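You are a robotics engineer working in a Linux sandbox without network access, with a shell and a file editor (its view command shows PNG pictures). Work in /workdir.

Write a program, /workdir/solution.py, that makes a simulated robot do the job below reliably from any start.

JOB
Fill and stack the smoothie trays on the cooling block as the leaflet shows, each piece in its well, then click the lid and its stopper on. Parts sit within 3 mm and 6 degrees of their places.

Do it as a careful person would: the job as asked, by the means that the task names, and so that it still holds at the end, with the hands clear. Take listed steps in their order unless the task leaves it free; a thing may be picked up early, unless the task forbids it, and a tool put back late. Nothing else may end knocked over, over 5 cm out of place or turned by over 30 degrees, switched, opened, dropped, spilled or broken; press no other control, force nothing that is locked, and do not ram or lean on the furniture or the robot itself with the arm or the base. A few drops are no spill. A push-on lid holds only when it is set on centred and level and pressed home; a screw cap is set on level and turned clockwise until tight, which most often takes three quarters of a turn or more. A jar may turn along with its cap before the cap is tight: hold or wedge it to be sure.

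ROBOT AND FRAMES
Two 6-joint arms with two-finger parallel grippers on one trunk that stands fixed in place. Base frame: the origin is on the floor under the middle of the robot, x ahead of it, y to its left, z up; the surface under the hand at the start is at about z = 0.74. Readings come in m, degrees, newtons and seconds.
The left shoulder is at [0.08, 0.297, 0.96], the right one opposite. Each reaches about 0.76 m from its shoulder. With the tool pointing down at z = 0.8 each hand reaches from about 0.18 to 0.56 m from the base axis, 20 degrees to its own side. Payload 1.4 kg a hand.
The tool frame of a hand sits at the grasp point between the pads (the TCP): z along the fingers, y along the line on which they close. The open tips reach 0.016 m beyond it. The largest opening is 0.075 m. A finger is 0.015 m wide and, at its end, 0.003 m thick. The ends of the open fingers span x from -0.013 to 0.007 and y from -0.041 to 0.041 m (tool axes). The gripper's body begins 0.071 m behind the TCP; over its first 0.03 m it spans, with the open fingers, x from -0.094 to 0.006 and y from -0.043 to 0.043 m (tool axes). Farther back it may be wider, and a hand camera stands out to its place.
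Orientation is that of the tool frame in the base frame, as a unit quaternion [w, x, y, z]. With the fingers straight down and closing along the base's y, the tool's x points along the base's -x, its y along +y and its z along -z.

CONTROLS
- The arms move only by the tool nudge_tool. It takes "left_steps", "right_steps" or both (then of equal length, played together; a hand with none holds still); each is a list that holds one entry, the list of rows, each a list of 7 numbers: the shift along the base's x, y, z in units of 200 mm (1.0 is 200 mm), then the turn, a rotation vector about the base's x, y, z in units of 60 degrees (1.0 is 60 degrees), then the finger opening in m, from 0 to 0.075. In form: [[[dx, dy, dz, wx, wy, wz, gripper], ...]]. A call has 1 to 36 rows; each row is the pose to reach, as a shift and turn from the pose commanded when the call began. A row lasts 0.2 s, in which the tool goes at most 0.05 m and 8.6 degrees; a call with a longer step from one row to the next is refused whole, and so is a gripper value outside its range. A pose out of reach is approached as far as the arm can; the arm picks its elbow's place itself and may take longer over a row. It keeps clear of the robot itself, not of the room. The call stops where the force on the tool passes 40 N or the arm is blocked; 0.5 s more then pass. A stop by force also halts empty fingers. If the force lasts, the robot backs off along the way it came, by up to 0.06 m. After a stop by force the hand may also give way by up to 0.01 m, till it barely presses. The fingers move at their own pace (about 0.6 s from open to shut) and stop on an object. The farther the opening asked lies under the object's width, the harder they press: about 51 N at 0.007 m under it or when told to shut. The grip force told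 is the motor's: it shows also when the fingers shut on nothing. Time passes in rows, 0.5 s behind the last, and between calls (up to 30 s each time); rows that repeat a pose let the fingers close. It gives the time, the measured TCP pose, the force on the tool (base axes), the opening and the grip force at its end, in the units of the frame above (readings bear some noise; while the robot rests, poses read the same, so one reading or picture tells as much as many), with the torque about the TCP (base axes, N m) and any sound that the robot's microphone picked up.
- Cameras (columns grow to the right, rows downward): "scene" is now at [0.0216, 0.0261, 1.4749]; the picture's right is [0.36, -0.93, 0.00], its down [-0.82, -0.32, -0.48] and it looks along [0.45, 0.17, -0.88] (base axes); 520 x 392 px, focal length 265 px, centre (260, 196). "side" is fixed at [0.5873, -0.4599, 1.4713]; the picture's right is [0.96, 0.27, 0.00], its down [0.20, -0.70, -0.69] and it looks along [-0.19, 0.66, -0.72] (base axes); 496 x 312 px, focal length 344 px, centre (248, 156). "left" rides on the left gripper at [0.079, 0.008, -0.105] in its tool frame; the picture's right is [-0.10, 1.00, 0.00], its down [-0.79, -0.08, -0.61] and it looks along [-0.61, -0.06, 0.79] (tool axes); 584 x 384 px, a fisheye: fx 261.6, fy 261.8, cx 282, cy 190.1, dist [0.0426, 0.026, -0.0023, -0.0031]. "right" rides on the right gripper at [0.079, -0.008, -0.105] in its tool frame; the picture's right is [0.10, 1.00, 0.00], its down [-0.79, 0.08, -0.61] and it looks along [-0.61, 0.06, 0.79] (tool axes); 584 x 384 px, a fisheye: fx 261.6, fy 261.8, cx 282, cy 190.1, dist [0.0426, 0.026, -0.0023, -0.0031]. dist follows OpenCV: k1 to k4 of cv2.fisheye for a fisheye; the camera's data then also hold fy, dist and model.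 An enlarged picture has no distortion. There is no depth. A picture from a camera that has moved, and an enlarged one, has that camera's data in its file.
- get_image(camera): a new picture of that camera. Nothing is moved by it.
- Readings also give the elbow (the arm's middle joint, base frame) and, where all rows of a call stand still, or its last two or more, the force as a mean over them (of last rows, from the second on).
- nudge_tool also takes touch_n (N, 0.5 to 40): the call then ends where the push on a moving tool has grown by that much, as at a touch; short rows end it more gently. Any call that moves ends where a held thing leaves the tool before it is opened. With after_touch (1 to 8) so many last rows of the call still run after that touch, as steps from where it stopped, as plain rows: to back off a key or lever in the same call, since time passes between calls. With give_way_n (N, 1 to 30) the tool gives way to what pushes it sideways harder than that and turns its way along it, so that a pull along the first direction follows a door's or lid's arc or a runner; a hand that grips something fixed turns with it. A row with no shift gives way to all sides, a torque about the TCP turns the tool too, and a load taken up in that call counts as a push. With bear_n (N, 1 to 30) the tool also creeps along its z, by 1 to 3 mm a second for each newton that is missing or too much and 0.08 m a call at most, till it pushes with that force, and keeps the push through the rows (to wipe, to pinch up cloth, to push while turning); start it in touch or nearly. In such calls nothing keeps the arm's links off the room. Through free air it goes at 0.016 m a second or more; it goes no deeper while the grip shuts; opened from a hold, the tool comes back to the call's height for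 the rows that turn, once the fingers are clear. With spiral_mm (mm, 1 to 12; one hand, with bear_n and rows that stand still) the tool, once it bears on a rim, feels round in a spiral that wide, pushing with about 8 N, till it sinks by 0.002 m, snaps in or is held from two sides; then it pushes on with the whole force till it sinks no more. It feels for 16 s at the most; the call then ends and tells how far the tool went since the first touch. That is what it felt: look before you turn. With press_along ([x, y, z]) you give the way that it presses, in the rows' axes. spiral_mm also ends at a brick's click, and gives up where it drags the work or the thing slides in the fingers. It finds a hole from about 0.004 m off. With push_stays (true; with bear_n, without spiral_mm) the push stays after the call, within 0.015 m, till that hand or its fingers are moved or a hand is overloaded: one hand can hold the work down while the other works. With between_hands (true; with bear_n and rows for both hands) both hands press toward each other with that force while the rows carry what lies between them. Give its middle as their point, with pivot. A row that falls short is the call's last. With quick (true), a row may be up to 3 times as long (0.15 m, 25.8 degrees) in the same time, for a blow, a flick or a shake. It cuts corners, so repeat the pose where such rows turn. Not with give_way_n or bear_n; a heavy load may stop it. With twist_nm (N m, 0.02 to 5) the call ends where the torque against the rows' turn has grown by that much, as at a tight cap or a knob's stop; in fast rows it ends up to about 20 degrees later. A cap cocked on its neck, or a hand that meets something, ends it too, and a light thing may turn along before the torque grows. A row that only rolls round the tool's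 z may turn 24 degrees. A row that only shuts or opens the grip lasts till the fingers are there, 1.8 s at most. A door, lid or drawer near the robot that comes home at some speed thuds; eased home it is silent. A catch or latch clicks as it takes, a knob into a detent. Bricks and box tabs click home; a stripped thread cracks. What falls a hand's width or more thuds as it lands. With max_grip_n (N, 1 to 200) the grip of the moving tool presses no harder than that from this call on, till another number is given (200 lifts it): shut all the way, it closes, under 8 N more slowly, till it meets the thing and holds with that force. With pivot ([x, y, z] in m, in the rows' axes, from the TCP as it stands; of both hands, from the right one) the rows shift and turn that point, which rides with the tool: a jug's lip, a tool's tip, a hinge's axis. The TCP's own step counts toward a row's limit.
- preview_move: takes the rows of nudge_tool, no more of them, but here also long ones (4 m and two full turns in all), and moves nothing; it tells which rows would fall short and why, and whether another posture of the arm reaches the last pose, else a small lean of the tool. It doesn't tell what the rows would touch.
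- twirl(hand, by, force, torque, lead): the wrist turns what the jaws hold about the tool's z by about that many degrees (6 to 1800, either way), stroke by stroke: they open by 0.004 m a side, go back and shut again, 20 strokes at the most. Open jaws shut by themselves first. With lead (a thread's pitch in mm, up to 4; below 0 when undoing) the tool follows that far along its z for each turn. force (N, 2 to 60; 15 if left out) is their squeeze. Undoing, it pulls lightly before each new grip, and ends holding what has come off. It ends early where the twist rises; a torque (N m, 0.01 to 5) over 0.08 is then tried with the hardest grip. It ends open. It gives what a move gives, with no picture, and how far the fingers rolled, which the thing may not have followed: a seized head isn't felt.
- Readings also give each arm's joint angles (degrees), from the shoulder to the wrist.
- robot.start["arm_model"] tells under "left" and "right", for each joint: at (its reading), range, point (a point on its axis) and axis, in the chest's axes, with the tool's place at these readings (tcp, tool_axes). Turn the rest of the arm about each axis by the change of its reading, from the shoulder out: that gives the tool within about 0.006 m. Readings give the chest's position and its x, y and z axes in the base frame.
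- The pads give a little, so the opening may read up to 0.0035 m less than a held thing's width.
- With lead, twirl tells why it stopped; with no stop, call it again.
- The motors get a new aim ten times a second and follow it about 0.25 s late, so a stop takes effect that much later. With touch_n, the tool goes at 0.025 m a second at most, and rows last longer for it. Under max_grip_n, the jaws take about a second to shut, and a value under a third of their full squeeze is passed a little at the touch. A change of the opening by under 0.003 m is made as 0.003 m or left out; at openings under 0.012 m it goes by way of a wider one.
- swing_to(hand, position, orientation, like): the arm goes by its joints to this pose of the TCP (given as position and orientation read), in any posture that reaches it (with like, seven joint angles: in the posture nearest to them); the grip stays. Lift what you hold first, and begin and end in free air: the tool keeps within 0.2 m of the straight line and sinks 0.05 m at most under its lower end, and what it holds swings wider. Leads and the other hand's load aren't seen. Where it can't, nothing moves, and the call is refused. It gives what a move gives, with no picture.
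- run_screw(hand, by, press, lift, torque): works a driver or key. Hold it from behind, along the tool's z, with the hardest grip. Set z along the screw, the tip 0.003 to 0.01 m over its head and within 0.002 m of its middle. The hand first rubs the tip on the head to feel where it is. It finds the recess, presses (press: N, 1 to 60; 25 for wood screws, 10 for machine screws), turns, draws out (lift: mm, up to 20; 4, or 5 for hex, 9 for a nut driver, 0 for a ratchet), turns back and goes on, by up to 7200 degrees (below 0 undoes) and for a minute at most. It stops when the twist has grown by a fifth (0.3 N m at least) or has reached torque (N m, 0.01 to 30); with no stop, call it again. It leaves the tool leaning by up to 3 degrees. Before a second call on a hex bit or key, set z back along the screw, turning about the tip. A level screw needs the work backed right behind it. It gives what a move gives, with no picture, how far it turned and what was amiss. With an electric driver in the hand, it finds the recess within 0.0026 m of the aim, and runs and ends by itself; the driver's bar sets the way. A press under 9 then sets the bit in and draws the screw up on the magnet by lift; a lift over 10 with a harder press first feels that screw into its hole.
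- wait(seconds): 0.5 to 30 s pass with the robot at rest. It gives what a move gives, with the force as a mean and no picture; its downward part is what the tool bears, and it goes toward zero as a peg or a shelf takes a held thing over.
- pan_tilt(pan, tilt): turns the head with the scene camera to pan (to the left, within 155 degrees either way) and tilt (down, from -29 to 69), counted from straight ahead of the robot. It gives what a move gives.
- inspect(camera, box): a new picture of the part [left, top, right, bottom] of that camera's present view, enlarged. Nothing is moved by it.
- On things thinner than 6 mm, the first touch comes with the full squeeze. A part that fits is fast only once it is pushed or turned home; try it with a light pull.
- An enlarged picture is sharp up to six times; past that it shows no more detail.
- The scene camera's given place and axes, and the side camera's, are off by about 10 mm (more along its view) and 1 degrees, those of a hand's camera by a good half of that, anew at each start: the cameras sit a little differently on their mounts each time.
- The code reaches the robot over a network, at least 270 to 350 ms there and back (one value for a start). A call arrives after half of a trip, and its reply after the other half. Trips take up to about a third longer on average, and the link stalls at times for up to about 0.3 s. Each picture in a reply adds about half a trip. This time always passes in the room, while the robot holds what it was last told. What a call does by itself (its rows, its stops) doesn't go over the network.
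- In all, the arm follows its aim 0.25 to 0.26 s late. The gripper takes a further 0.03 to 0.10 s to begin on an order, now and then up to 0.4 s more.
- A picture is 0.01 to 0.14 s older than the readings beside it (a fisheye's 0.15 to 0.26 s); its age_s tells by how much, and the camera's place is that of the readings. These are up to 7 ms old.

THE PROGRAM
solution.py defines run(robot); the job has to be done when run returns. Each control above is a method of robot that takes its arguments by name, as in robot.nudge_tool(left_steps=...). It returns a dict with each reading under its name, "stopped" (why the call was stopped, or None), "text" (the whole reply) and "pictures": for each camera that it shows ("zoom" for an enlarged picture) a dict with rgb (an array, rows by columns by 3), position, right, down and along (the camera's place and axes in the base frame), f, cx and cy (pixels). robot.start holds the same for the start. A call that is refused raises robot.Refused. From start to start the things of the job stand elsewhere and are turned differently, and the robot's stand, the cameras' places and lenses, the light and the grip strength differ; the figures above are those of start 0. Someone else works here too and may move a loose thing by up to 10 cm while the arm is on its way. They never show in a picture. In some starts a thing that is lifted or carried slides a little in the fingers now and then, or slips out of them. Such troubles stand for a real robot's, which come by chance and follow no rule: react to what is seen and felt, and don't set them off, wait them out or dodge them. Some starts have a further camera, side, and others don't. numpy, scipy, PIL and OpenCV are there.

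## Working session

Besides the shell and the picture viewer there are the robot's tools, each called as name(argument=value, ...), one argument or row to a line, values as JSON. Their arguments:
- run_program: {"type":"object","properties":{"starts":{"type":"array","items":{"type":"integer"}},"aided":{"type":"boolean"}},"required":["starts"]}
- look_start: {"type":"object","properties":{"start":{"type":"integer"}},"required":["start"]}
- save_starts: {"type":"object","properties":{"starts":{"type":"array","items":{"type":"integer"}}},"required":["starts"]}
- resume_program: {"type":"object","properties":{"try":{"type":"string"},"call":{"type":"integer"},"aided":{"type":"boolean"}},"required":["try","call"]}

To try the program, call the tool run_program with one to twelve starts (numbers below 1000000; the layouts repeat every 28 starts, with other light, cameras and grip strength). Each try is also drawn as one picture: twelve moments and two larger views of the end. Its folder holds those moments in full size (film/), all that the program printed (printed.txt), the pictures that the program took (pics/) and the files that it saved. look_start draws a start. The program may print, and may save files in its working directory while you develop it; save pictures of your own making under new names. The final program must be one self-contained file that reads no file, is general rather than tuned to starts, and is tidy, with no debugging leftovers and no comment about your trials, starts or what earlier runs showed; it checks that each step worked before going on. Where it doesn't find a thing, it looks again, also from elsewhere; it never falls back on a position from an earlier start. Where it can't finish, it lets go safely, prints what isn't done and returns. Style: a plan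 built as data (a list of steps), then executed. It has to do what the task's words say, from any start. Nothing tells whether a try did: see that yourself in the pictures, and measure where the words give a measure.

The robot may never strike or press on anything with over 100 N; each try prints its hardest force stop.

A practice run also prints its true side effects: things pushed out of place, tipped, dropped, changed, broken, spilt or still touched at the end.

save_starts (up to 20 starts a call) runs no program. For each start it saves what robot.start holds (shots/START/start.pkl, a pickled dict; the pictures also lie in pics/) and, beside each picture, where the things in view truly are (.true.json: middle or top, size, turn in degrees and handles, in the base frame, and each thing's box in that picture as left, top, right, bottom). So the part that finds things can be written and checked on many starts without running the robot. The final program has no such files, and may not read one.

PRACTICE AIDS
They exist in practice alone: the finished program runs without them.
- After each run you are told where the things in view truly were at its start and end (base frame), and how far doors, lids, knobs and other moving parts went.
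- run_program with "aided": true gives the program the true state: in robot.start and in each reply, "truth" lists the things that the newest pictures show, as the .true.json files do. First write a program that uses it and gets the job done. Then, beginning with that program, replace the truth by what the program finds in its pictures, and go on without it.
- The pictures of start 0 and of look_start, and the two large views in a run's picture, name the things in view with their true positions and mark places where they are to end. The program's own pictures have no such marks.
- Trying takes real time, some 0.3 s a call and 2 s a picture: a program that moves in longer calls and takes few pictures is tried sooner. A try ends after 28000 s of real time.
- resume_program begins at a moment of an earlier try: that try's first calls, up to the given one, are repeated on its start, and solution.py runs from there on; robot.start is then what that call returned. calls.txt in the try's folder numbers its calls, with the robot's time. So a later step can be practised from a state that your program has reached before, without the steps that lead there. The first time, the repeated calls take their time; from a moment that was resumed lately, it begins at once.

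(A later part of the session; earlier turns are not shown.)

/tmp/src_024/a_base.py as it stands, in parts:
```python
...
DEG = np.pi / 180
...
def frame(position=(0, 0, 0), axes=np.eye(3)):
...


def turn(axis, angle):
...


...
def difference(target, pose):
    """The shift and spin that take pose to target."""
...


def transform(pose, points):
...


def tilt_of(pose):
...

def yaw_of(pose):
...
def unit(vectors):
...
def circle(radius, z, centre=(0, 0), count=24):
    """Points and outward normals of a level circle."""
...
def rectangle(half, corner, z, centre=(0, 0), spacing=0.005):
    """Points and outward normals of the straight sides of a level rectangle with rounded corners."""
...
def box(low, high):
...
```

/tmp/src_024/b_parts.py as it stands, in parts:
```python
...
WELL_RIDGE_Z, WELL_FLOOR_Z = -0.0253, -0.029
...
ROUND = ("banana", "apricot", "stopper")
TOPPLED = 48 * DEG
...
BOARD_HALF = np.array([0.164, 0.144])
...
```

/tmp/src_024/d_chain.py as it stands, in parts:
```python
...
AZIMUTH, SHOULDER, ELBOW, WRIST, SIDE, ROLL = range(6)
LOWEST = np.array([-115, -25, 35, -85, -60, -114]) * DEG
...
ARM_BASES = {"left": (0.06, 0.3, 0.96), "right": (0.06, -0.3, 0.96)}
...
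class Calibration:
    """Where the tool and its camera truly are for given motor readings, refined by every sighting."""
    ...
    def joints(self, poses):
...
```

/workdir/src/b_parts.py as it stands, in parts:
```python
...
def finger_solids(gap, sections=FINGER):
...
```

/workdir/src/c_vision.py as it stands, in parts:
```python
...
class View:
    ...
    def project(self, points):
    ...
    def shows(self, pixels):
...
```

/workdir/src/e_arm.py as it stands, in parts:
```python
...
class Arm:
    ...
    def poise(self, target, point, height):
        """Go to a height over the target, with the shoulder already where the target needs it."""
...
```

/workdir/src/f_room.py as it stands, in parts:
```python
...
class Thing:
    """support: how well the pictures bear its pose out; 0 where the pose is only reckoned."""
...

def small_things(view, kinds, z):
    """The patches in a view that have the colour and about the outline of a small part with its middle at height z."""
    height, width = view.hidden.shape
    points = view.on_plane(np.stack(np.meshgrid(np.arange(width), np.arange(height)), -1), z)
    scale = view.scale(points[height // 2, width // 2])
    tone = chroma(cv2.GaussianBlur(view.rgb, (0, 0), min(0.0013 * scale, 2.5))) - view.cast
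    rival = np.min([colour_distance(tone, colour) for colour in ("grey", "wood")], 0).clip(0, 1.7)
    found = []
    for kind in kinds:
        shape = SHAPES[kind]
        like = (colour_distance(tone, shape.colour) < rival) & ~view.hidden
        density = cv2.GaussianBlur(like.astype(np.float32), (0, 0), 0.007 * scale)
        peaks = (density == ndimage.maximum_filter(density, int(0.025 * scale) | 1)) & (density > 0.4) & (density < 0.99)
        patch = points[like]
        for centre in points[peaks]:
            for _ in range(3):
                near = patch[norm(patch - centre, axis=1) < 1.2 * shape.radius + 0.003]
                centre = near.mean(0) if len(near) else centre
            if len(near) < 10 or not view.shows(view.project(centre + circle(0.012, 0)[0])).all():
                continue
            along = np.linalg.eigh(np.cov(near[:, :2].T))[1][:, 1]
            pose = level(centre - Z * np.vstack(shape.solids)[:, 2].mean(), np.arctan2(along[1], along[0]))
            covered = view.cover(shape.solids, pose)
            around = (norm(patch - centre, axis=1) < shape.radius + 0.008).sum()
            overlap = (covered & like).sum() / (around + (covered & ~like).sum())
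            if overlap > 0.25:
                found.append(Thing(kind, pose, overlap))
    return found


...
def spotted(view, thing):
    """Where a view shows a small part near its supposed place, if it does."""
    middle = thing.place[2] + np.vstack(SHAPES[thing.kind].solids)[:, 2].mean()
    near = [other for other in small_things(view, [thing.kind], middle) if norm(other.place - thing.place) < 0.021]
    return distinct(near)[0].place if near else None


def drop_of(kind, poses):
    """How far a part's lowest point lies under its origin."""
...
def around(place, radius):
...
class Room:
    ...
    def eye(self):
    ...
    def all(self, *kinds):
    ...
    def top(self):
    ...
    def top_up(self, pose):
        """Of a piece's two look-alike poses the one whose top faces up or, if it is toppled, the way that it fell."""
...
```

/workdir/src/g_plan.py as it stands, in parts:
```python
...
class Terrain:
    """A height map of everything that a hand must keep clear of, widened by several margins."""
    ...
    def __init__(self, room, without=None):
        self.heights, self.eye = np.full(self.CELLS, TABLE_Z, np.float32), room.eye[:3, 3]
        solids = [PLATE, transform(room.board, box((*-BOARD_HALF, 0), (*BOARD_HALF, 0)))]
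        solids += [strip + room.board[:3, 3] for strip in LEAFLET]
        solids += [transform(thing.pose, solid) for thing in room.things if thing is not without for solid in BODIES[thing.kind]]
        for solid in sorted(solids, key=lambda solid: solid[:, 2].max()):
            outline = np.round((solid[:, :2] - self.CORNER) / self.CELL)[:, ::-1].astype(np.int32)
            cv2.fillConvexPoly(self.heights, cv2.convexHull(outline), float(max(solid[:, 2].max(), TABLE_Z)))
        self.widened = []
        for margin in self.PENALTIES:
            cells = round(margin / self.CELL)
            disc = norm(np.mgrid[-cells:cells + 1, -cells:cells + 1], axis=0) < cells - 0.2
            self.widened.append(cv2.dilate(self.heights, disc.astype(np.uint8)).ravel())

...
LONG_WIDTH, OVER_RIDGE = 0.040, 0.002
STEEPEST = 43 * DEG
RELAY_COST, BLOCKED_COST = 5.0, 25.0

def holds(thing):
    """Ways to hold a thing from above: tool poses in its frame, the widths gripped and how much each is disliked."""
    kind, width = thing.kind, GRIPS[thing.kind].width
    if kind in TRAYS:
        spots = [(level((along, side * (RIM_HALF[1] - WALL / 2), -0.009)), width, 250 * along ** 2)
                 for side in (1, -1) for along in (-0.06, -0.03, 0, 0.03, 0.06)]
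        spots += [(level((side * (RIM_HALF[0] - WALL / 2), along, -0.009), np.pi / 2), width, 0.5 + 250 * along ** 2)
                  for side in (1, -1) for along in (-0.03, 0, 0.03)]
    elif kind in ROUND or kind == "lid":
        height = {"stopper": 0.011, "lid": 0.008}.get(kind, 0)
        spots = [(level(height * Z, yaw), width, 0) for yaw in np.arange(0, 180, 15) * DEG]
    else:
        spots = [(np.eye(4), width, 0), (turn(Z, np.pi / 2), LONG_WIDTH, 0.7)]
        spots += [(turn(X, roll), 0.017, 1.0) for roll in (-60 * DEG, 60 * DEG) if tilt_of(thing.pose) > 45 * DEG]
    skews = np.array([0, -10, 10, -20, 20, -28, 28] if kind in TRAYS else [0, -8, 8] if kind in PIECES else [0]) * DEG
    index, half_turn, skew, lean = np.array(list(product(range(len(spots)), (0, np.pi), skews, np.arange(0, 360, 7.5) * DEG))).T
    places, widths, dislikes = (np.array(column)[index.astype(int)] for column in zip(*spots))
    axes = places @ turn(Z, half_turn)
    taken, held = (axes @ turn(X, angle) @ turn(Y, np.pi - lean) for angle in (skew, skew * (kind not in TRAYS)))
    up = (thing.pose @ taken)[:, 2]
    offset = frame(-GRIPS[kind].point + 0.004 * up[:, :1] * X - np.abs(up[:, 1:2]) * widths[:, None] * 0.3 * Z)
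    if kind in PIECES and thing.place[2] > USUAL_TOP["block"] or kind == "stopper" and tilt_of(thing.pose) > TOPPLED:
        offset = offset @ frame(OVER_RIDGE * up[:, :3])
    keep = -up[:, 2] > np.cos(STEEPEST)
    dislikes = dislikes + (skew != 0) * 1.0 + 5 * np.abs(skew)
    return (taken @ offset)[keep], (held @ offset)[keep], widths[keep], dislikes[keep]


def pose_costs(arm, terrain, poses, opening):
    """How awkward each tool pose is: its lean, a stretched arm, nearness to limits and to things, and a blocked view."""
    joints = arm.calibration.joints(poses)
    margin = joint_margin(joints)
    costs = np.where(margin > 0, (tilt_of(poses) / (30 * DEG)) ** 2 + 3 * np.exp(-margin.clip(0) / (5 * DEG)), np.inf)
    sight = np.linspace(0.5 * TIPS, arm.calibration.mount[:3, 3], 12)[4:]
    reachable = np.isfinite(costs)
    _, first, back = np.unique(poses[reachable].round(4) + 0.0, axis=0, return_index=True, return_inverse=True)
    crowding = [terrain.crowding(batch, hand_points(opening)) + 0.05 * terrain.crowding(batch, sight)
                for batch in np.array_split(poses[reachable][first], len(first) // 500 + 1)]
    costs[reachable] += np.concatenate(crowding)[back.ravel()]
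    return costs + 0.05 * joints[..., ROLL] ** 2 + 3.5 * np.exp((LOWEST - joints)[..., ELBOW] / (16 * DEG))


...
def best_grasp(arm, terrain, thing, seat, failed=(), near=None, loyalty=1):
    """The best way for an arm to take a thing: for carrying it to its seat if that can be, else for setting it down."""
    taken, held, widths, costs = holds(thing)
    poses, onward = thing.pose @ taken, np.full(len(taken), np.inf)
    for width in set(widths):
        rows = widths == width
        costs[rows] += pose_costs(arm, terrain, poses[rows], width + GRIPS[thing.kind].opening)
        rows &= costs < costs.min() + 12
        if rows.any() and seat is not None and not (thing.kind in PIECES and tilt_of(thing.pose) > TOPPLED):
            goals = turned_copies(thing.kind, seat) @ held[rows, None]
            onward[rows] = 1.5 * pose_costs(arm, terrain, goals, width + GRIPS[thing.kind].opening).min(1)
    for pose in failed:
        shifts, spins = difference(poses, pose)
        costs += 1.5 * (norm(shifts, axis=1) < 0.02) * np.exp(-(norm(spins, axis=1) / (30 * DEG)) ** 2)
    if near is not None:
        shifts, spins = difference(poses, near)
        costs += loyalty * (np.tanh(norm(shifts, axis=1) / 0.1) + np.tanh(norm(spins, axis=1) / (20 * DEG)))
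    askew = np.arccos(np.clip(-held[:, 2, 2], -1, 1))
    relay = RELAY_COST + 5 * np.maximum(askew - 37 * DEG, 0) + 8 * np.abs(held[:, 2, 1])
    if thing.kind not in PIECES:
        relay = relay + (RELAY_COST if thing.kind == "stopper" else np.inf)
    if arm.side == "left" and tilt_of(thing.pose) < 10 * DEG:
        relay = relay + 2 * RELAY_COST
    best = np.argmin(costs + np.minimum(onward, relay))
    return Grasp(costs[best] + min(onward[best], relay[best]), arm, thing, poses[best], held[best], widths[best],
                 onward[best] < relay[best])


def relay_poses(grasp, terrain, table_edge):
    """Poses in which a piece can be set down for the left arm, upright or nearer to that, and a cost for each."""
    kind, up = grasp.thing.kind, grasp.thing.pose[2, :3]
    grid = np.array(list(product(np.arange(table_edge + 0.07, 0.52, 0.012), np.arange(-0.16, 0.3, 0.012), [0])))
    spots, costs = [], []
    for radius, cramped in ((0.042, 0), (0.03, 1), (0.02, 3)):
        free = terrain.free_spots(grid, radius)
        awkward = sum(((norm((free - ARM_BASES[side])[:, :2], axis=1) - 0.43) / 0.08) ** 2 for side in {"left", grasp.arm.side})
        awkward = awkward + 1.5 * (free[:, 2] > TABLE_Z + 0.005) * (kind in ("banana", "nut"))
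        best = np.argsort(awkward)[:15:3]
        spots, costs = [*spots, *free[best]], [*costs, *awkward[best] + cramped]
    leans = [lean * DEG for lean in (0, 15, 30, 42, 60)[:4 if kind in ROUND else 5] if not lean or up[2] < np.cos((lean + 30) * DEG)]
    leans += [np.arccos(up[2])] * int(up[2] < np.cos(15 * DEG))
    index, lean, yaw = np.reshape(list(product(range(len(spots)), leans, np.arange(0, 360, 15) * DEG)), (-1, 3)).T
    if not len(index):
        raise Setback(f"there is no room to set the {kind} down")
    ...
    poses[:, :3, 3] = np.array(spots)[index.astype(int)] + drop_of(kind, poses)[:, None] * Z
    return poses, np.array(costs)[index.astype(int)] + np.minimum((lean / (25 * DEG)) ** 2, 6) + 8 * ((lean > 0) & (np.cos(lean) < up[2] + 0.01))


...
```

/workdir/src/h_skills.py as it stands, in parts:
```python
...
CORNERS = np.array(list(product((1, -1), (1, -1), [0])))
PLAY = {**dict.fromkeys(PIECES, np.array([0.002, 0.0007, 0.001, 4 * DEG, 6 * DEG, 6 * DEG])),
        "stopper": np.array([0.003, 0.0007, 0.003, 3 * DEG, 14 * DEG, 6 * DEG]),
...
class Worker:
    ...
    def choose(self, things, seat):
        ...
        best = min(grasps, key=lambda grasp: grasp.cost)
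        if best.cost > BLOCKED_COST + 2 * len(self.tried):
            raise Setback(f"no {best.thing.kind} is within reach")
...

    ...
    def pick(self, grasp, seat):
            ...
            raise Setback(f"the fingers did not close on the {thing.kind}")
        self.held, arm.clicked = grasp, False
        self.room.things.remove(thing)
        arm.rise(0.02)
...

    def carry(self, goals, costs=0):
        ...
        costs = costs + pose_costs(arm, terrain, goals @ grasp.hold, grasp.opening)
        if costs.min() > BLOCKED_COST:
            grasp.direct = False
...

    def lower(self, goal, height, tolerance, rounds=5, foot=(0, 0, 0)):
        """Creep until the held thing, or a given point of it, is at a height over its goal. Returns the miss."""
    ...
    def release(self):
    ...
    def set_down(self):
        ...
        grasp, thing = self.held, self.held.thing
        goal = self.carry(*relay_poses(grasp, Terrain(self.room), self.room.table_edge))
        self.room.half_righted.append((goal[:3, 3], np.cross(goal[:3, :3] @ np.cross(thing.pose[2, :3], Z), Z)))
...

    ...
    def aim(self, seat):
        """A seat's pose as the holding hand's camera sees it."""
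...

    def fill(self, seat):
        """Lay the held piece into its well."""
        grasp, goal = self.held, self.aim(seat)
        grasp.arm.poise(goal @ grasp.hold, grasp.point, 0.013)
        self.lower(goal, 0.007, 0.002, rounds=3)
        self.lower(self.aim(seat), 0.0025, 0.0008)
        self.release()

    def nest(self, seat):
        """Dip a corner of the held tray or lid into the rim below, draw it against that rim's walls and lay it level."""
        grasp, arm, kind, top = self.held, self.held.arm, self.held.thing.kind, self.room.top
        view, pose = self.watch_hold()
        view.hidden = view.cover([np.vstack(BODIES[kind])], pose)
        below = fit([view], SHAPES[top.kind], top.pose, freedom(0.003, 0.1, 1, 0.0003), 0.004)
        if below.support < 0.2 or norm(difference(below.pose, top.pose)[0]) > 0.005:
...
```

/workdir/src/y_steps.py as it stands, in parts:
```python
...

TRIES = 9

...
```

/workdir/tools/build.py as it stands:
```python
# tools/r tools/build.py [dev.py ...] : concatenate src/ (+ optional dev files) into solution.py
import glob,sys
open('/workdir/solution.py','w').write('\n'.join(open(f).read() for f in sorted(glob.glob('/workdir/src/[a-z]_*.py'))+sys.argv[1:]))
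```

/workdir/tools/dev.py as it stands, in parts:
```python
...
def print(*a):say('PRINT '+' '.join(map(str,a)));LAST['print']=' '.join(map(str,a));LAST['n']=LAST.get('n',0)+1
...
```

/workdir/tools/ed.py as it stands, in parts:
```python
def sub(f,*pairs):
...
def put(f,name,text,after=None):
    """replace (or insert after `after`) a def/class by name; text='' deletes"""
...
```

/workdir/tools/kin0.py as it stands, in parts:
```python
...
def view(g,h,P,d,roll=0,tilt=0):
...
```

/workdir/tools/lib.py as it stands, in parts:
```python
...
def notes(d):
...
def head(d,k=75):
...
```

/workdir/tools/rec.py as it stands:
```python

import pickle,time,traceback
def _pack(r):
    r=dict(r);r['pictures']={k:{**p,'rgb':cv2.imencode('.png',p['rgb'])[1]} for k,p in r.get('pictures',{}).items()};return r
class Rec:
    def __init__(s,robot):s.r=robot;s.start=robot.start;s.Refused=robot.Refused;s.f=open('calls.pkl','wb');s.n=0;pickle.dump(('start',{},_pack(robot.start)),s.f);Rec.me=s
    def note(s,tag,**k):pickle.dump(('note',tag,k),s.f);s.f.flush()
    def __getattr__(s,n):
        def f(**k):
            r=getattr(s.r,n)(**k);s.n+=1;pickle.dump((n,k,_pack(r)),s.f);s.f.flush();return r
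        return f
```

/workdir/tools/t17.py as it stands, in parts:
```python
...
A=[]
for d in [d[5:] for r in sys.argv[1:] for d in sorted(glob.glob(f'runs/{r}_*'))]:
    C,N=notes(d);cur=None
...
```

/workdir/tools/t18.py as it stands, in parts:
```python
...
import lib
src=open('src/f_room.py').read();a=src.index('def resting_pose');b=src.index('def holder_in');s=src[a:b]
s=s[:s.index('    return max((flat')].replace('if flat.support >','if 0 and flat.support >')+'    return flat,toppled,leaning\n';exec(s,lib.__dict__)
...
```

```bash
cd /workdir && tools/r <<'E'
from ed import *
sub('f_room.py','def small_things(view, kinds, z):','def small_things(view, kinds, z, shown=1.0):','not view.shows(view.project(centre + circle(0.012, 0)[0])).all():','view.shows(view.project(around(centre, 0.012))).mean() < shown:','small_things(view, [thing.kind], middle)','small_things(view, [thing.kind], middle, 0.55)')
sub('g_plan.py','transform(room.board, box((*-BOARD_HALF, 0), (*BOARD_HALF, 0)))','transform(room.board, rectangle(BOARD_HALF, 0.011, 0)[0])',
'''    return costs + 0.05 * joints[..., ROLL] ** 2 + 3.5 * np.exp((LOWEST - joints)[..., ELBOW] / (16 * DEG))''','''    costs += 0.05 * joints[..., ROLL] ** 2 + 3.5 * np.exp((LOWEST - joints)[..., ELBOW] / (16 * DEG))
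    return np.where(costs < BLOCKED_COST, costs, np.inf)''',
'''    askew = np.arccos(np.clip(-held[:, 2, 2], -1, 1))
    relay = RELAY_COST + 5 * np.maximum(askew - 37 * DEG, 0) + 8 * np.abs(held[:, 2, 1])''','''    upright = np.arctan2(held[:, 2, 0], -held[:, 2, 2])
    relay = RELAY_COST + 7 * np.abs(upright - upright.clip(*LEAN_RANGE)) + 12 * np.abs(held[:, 2, 1])''',
'STEEPEST = 43 * DEG','STEEPEST = 43 * DEG\nLEAN_RANGE = (-40 * DEG, 26 * DEG)',
'def relay_poses(grasp, terrain, table_edge):','def relay_poses(grasp, room):','kind, up = grasp.thing.kind, grasp.thing.pose[2, :3]','kind, up, terrain = grasp.thing.kind, grasp.thing.pose[2, :3], Terrain(room)','np.arange(table_edge','np.arange(room.table_edge',
'''        best = np.argsort(awkward)[:15:3]''','''        awkward = awkward + 2 * np.exp((0.14 - norm((free - room.top.place)[:, :2], axis=1)) / 0.04)
        best = np.argsort(awkward)[:15:3]''',
'''    return poses, np.array(costs)[index.astype(int)] + np.minimum((lean / (25 * DEG)) ** 2, 6) + 8 * ((lean > 0) & (np.cos(lean) < up[2] + 0.01))''','''    facing_the_arm = (unit((poses[:, :3, 3] - ARM_BASES["left"])[:, :2]) * poses[:, :2, 2]).sum(1) ** 2
    no_gain = (lean > 0) & (np.cos(lean) < up[2] + 0.01)
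    return poses, np.array(costs)[index.astype(int)] + np.minimum((lean / (16 * DEG)) ** 2, 7) + 8 * no_gain + 2 * facing_the_arm''')
sub('h_skills.py','relay_poses(grasp, Terrain(self.room), self.room.table_edge)','relay_poses(grasp, self.room)','if best.cost > BLOCKED_COST + 2 * len(self.tried):','if np.isinf(best.cost):','if costs.min() > BLOCKED_COST:','if np.isinf(costs.min()):',
'''        self.held, arm.clicked = grasp, False
''','''        grasp.hold = grasp.hold @ frame((transform(inv(grasp.pose) @ arm.tool, grip.point) - grip.point) * [1, 0, 1])
        self.held, arm.clicked = grasp, False
''','np.array([0.002, 0.0007, 0.001, 4','np.array([0.0015, 0.0007, 0.0006, 4')
put('h_skills.py','fill','''
    def fill(self, seat):
        """Lay the held piece into its well, with the fingertips kept just clear of the well's ridge."""
        grasp, arm, miss = self.held, self.held.arm, 0
        for height, tolerance, rounds in ((0.007, 0.002, 2), (0.0025, 0.0009, 4), (0.0025, 0.0009, 6)):
            goal = self.aim(seat)
            shift, spin = difference(goal @ grasp.hold, arm.tool)
            if norm(shift) > 0.02 or norm(spin) > 5 * DEG:
                arm.poise(goal @ grasp.hold, grasp.point, 0.013)
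            ridge = WELL_RIDGE_Z - WELL_FLOOR_Z - drop_of(grasp.thing.kind, np.eye(4))
            clear = ridge + 0.0025 - transform(grasp.hold, np.vstack(finger_solids(arm.gap)))[:, 2].min()
            miss = self.lower(goal, max(height, clear) + 0.0012 * (miss > 1.5), tolerance, rounds) / tolerance
        self.release()
''')
sub('y_steps.py','TRIES = 9','TRIES = 14')
E
cat tools/t6.py | head -30; tools/r <<'E'
from lib import *
from types import SimpleNamespace as NS
def world(st):
    room=object.__new__(Room);room.__dict__.update(st['room']);room.things=[Thing(*t) for t in st['things']];arms=[]
    for side,v in zip(ARM_BASES,st['arms']):c=Calibration(ARM_BASES[side],v[2]);c.values=v[0];arms.append(NS(side=side,calibration=c))
    return room,arms
for d in ('028_start7','028_start26','028_start10'):
  C,N=notes(d)
  for n,k in N:
    if 'state' in k:st=k['state']
    if k.get('msg','').startswith('===') :s0=st
    if k.get('who')=='resting':last=k
    if (k.get('msg','').startswith('approach') or 'within reach' in k.get('msg','')) and 'tray' not in k['msg'].split(' at ')[0].split(':')[-1] and tilt_of(last['pose'])>TOPPLED:
        room,arms=world(s0);th=min(room.all(last['kind']),key=lambda t:norm(t.place-last['pose'][:3,3]));th.pose=room.top_up(last['pose']);out=''
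        for it in range(4):
            g=min((best_grasp(a,Terrain(room,th),th,None) for a in arms),key=lambda g:g.cost);room.things.remove(th)
            P,c=relay_poses(g,room);c=c+pose_costs(g.arm,Terrain(room),P@g.hold,g.opening);p=P[c.argmin()]
            out+=f' {np.arccos(th.pose[2,2])/DEG:.0f} [{g.arm.side[0]} w{g.width*1e3:.0f} c{g.cost:.0f} l{tilt_of(g.pose)/DEG:.0f} -> ({p[0,3]:.2f},{p[1,3]:.2f}) c{c.min():.0f} l{tilt_of(p@g.hold)/DEG:.0f}]';th.pose=p;room.things.append(th)
            if tilt_of(p)<45*DEG:break
        print(d[9:],n,th.kind,out,round(tilt_of(p)/DEG))
E
```

```text
# offline planner check on the surveyed scenes
from lib import *
from types import SimpleNamespace as NS
S=pickle.load(open('/tmp/scenes.pkl','rb'));st=pickle.load(open('shots/0/start.pkl','rb'))
arms=[Arm(NS(start=st),s) for s in ARM_BASES];t0=time.time()
r=Room.__new__(Room)
for s in range(28):
    if s in S:
        d=S[s];r=Room.__new__(Room);r.stacked=['block'];r.board=None;r.table_edge=0;r.overview=View(d['P'][0],d['C'],d['cast']);r.find_board()
        r.things=[Thing(k,p) for k,p in d['big'].items()];V=[View(p,d['C'],d['cast']) for p in d['P'][1:3]]
        r.things+=distinct([t for v in V for t in r.find_small(v)+holder_in(v,r.board)]);line=''.join(str(len(r.all(k))) for k in(*SMALL,'holder'))
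    else:
        tr={}
        for f in glob.glob(f'shots/{s}/pics/*.true.json'):
            j=json.load(open(f));tr.update({t['name'].replace(' freezer','').replace('cooling ',''):t for t in (j if isinstance(j,list) else j['things'])})
        r.things=[Thing(k,level(np.array(t['centre'])+Z*(.015 if k=='block' else .018),t['yaw']*DEG)) for k,t in tr.items() if k in FLOOR_Z];r.board=level((.55,-.1,.75));line='------'
    for step in make_plan():
        if not [t for t in r.all(step.part) if t.support<5]:continue
        seat=seat_of(step,r.the(step.onto).pose);th=min([t for t in r.all(step.part) if t.support<5][:dict(banana=6,date=4,apricot=3,nut=2).get(step.part,1)-sum(t.support>5 for t in r.all(step.part))],key=lambda t:norm(t.place-seat[:3,3]))
        T=Terrain(r,th if th.kind in SMALL else None);g=min((best_grasp(a,T,th,seat) for a in arms),key=lambda g:g.cost)
        line+=f" {step.part[0].upper() if not step.well else step.part[0]}{'' if g.direct else '>' if g.arm.side=='right' else '<'}{g.cost:.0f}/{tilt_of(g.pose)/DEG:.0f}"
        th.pose=seat;th.support=9
    print(s,line)
print(time.time()-t0)
7 288 nut  64 [r w40 c12 l18 -> (0.43,0.04) c9 l53] 30
7 316 nut  114 [l w40 c15 l3 -> (0.43,0.04) c17 l3] 114 [l w40 c12 l31 -> (0.43,0.04) c14 l23] 60 [l w40 c8 l8 -> (0.43,0.04) c11 l38] 15
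7 339 nut  67 [l w40 c7 l22 -> (0.43,0.04) c6 l15] 30
7 366 nut  64 [l w40 c11 l19 -> (0.43,0.04) c9 l53] 30
7 391 nut  61 [l w40 c11 l21 -> (0.43,0.04) c9 l53] 30
7 428 nut  65 [l w40 c13 l26 -> (0.43,0.04) c18 l26] 65 [l w40 c8 l12 -> (0.43,0.04) c6 l23] 30
7 451 nut  112 [r w40 c34 l37 -> (0.36,0.03) c14 l15] 60 [r w40 c7 l23 -> (0.37,0.03) c4 l23] 15
7 463 nut  61 [l w40 c11 l21 -> (0.43,0.04) c9 l53] 30
26 329 nut  117 [r w40 c20 l26 -> (0.36,-0.02) c18 l26] 117 [l w40 c15 l27 -> (0.36,-0.02) c16 l30] 60 [l w40 c7 l23 -> (0.29,-0.09) c3 l23] 15
26 354 nut  105 [l w40 c14 l15 -> (0.36,-0.00) c10 l30] 60 [l w40 c7 l23 -> (0.28,-0.10) c3 l23] 15
26 435 nut  82 [l w40 c12 l15 -> (0.28,-0.10) c10 l26] 42
26 506 nut  115 [l w40 c14 l40 -> (0.28,-0.10) c9 l15] 60 [r w40 c8 l23 -> (0.36,-0.02) c4 l23] 15
26 641 banana  101 [r w31 c16 l12 -> (0.34,-0.03) c19 l12] 101 [l w31 c10 l33 -> (0.28,-0.10) c6 l53] 15
26 664 banana  101 [r w31 c10 l37 -> (0.36,-0.02) c6 l53] 15
26 829 banana  101 [r w31 c16 l19 -> (0.35,-0.04) c18 l19] 101 [l w31 c10 l33 -> (0.28,-0.10) c6 l53] 15
26 858 banana  101 [r w31 c10 l37 -> (0.36,-0.02) c6 l53] 15
10 556 banana  101 [r w31 c16 l12 -> (0.36,-0.02) c19 l12] 101 [l w31 c10 l33 -> (0.35,-0.05) c6 l53] 15
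10 582 banana  101 [r w31 c10 l37 -> (0.36,-0.02) c6 l53] 15
10 837 date  65 [l w40 c9 l35 -> (0.36,-0.09) c2 l15] 15
10 854 date  66 [r w40 c10 l21 -> (0.36,-0.09) c5 l15] 30
```

```bash
cd /workdir; tools/r <<'E'
from ed import *
sub('g_plan.py','RELAY_COST + 7 * np.abs(upright - upright.clip(*LEAN_RANGE)) + 12 * np.abs(held[:, 2, 1])','RELAY_COST + np.minimum(7 * np.abs(upright - upright.clip(*LEAN_RANGE)) + 12 * np.abs(held[:, 2, 1]), 11)',
'''        best = np.argsort(awkward)[:15:3]
        spots, costs = [*spots, *free[best]], [*costs, *awkward[best] + cramped]
''','''        for index in np.argsort(awkward):
            if len(spots) < 5 + 2 * cramped and all(norm(free[index] - spot) > 0.03 for spot in spots):
                spots, costs = [*spots, free[index]], [*costs, awkward[index] + cramped]
''','''    return poses, np.array(costs)[index.astype(int)] + np.minimum((lean / (16 * DEG)) ** 2, 7) + 8 * no_gain + 2 * facing_the_arm''','''    unsteady = np.minimum((lean / (22 if kind in ROUND else 12) / DEG) ** 2, 6) + lean
    return poses, np.array(costs)[index.astype(int)] + unsteady + 8 * no_gain + 2 * facing_the_arm''')
from lib import *
for d in [d[5:] for r in ('024','028') for d in sorted(glob.glob(f'runs/{r}_*'))]:
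    C,N=head(d,45);st=[k['state'] for n,k in N if 'state' in k][0];B=st['room']['board'];seen={}
    for c in C:
        for t in c[2].get('truth') or []:
            if 45<t['tilt'] and t['size'][0]<.05:seen[tuple(t['centre'])]=t
    for t in seen.values():print(d,t['name'],t['tilt'],(transform(inv(B),t['centre'])*1e3).round(),'yaw',round((t['yaw']-yaw_of(B)/DEG)%180))
for d in ('028_start7','028_start26','028_start10'):
    C,N=notes(d);T=[c[2]['truth'] for c in C if c[2].get('truth')];print(d,{(t['name'],t['tilt']) for TT in T for t in TT if t['tilt']>150})
E
```

```text
024_start10 banana round 101 [193.  94.   5.] yaw 78
024_start21 large date 116 [-183.  -17.   -1.] yaw 95
024_start21 banana round 101 [-187. -117.    5.] yaw 78
024_start23 large date 64 [-178.  -13.   -1.] yaw 87
024_start26 banana round 101 [188. 116.   5.] yaw 94
024_start26 brazil nut 116 [-175.  157.   -1.] yaw 40
024_start26 banana round 101 [190.   0.   5.] yaw 66
024_start7 brazil nut 64 [183. 120.  -1.] yaw 121
028_start10 banana round 101 [193.  89.   5.] yaw 77
028_start26 banana round 101 [188. 115.   5.] yaw 94
028_start26 brazil nut 116 [-175.  156.   -1.] yaw 40
028_start26 banana round 101 [190.  -1.   5.] yaw 66
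028_start7 brazil nut 64 [181. 122.  -1.] yaw 121
028_start7 set()
028_start26 set()
028_start10 set()
```

```bash
cd /workdir && cat > tools/t19.py <<'E'
from lib import *
from types import SimpleNamespace as NS
def world(st):
    room=object.__new__(Room);room.__dict__.update(st['room']);room.things=[Thing(*t) for t in st['things']];arms=[]
    for side,v in zip(ARM_BASES,st['arms']):c=Calibration(ARM_BASES[side],v[2]);c.values=v[0];arms.append(NS(side=side,calibration=c))
    return room,arms
if __name__=='__main__':
 for d in sys.argv[1:]:
  C,N=notes(d)
  for n,k in N:
    if 'state' in k:st=k['state']
    if k.get('msg','').startswith('===') :s0=st
    if k.get('who')=='resting':last=k
    if (k.get('msg','').startswith('approach') or 'within reach' in k.get('msg','')) and 'tray' not in k['msg'].split(' at ')[0].split(':')[-1] and tilt_of(last['pose'])>TOPPLED:
        room,arms=world(s0);th=min(room.all(last['kind']),key=lambda t:norm(t.place-last['pose'][:3,3]));th.pose=room.top_up(last['pose']);out=''
        for it in range(4):
            g=min((best_grasp(a,Terrain(room,th),th,None) for a in arms),key=lambda g:g.cost);room.things.remove(th)
            P,c=relay_poses(g,room);c=c+pose_costs(g.arm,Terrain(room),P@g.hold,g.opening);p=P[c.argmin()]
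            out+=f' {np.arccos(th.pose[2,2])/DEG:.0f} [{g.arm.side[0]} w{g.width*1e3:.0f} c{g.cost:.0f} l{tilt_of(g.pose)/DEG:.0f} -> ({p[0,3]:.2f},{p[1,3]:.2f}) c{c.min():.0f} l{tilt_of(p@g.hold)/DEG:.0f}]';th.pose=p;room.things.append(th)
            if tilt_of(p)<45*DEG:break
        print(d[9:],n,th.kind,out,round(tilt_of(p)/DEG))
E
tools/r tools/t19.py 028_start7; tools/r tools/build.py tools/rec.py tools/dev.py
```

```text
7 288 nut  64 [r w40 c12 l18 -> (0.43,0.04) c12 l53] 30
7 316 nut  114 [l w40 c15 l3 -> (0.36,0.02) c16 l53] 60 [r w40 c7 l30 -> (0.37,0.03) c5 l15] 15
7 339 nut  67 [l w40 c7 l22 -> (0.43,0.04) c9 l15] 30
7 366 nut  64 [l w40 c11 l19 -> (0.43,0.04) c12 l53] 30
7 391 nut  61 [l w40 c11 l21 -> (0.43,0.04) c12 l53] 30
7 428 nut  65 [l w40 c13 l26 -> (0.43,0.04) c18 l26] 65 [l w40 c8 l12 -> (0.43,0.04) c9 l23] 30
7 451 nut  112 [r w40 c34 l37 -> (0.37,0.03) c18 l15] 60 [r w40 c8 l15 -> (0.43,0.04) c10 l30] 15
7 463 nut  61 [l w40 c11 l21 -> (0.43,0.04) c12 l53] 30
```

```bash
cd /workdir && tools/r <<'E'
from ed import *
sub('g_plan.py','[(turn(X, roll), 0.017, 1.0) for roll in (-60 * DEG, 60 * DEG) if tilt_of(thing.pose) > 45 * DEG]','[(turn(X, roll * DEG), 0.017, 1.0) for roll in (-120, -60, 60, 120) if tilt_of(thing.pose) > TOPPLED]')
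E
tools/r tools/t19.py 028_start7 | grep 451; tools/r tools/build.py tools/rec.py tools/dev.py
```

```text
7 451 nut  112 [r w40 c34 l37 -> (0.37,0.03) c18 l15] 60 [r w40 c8 l15 -> (0.43,0.04) c10 l30] 15
```

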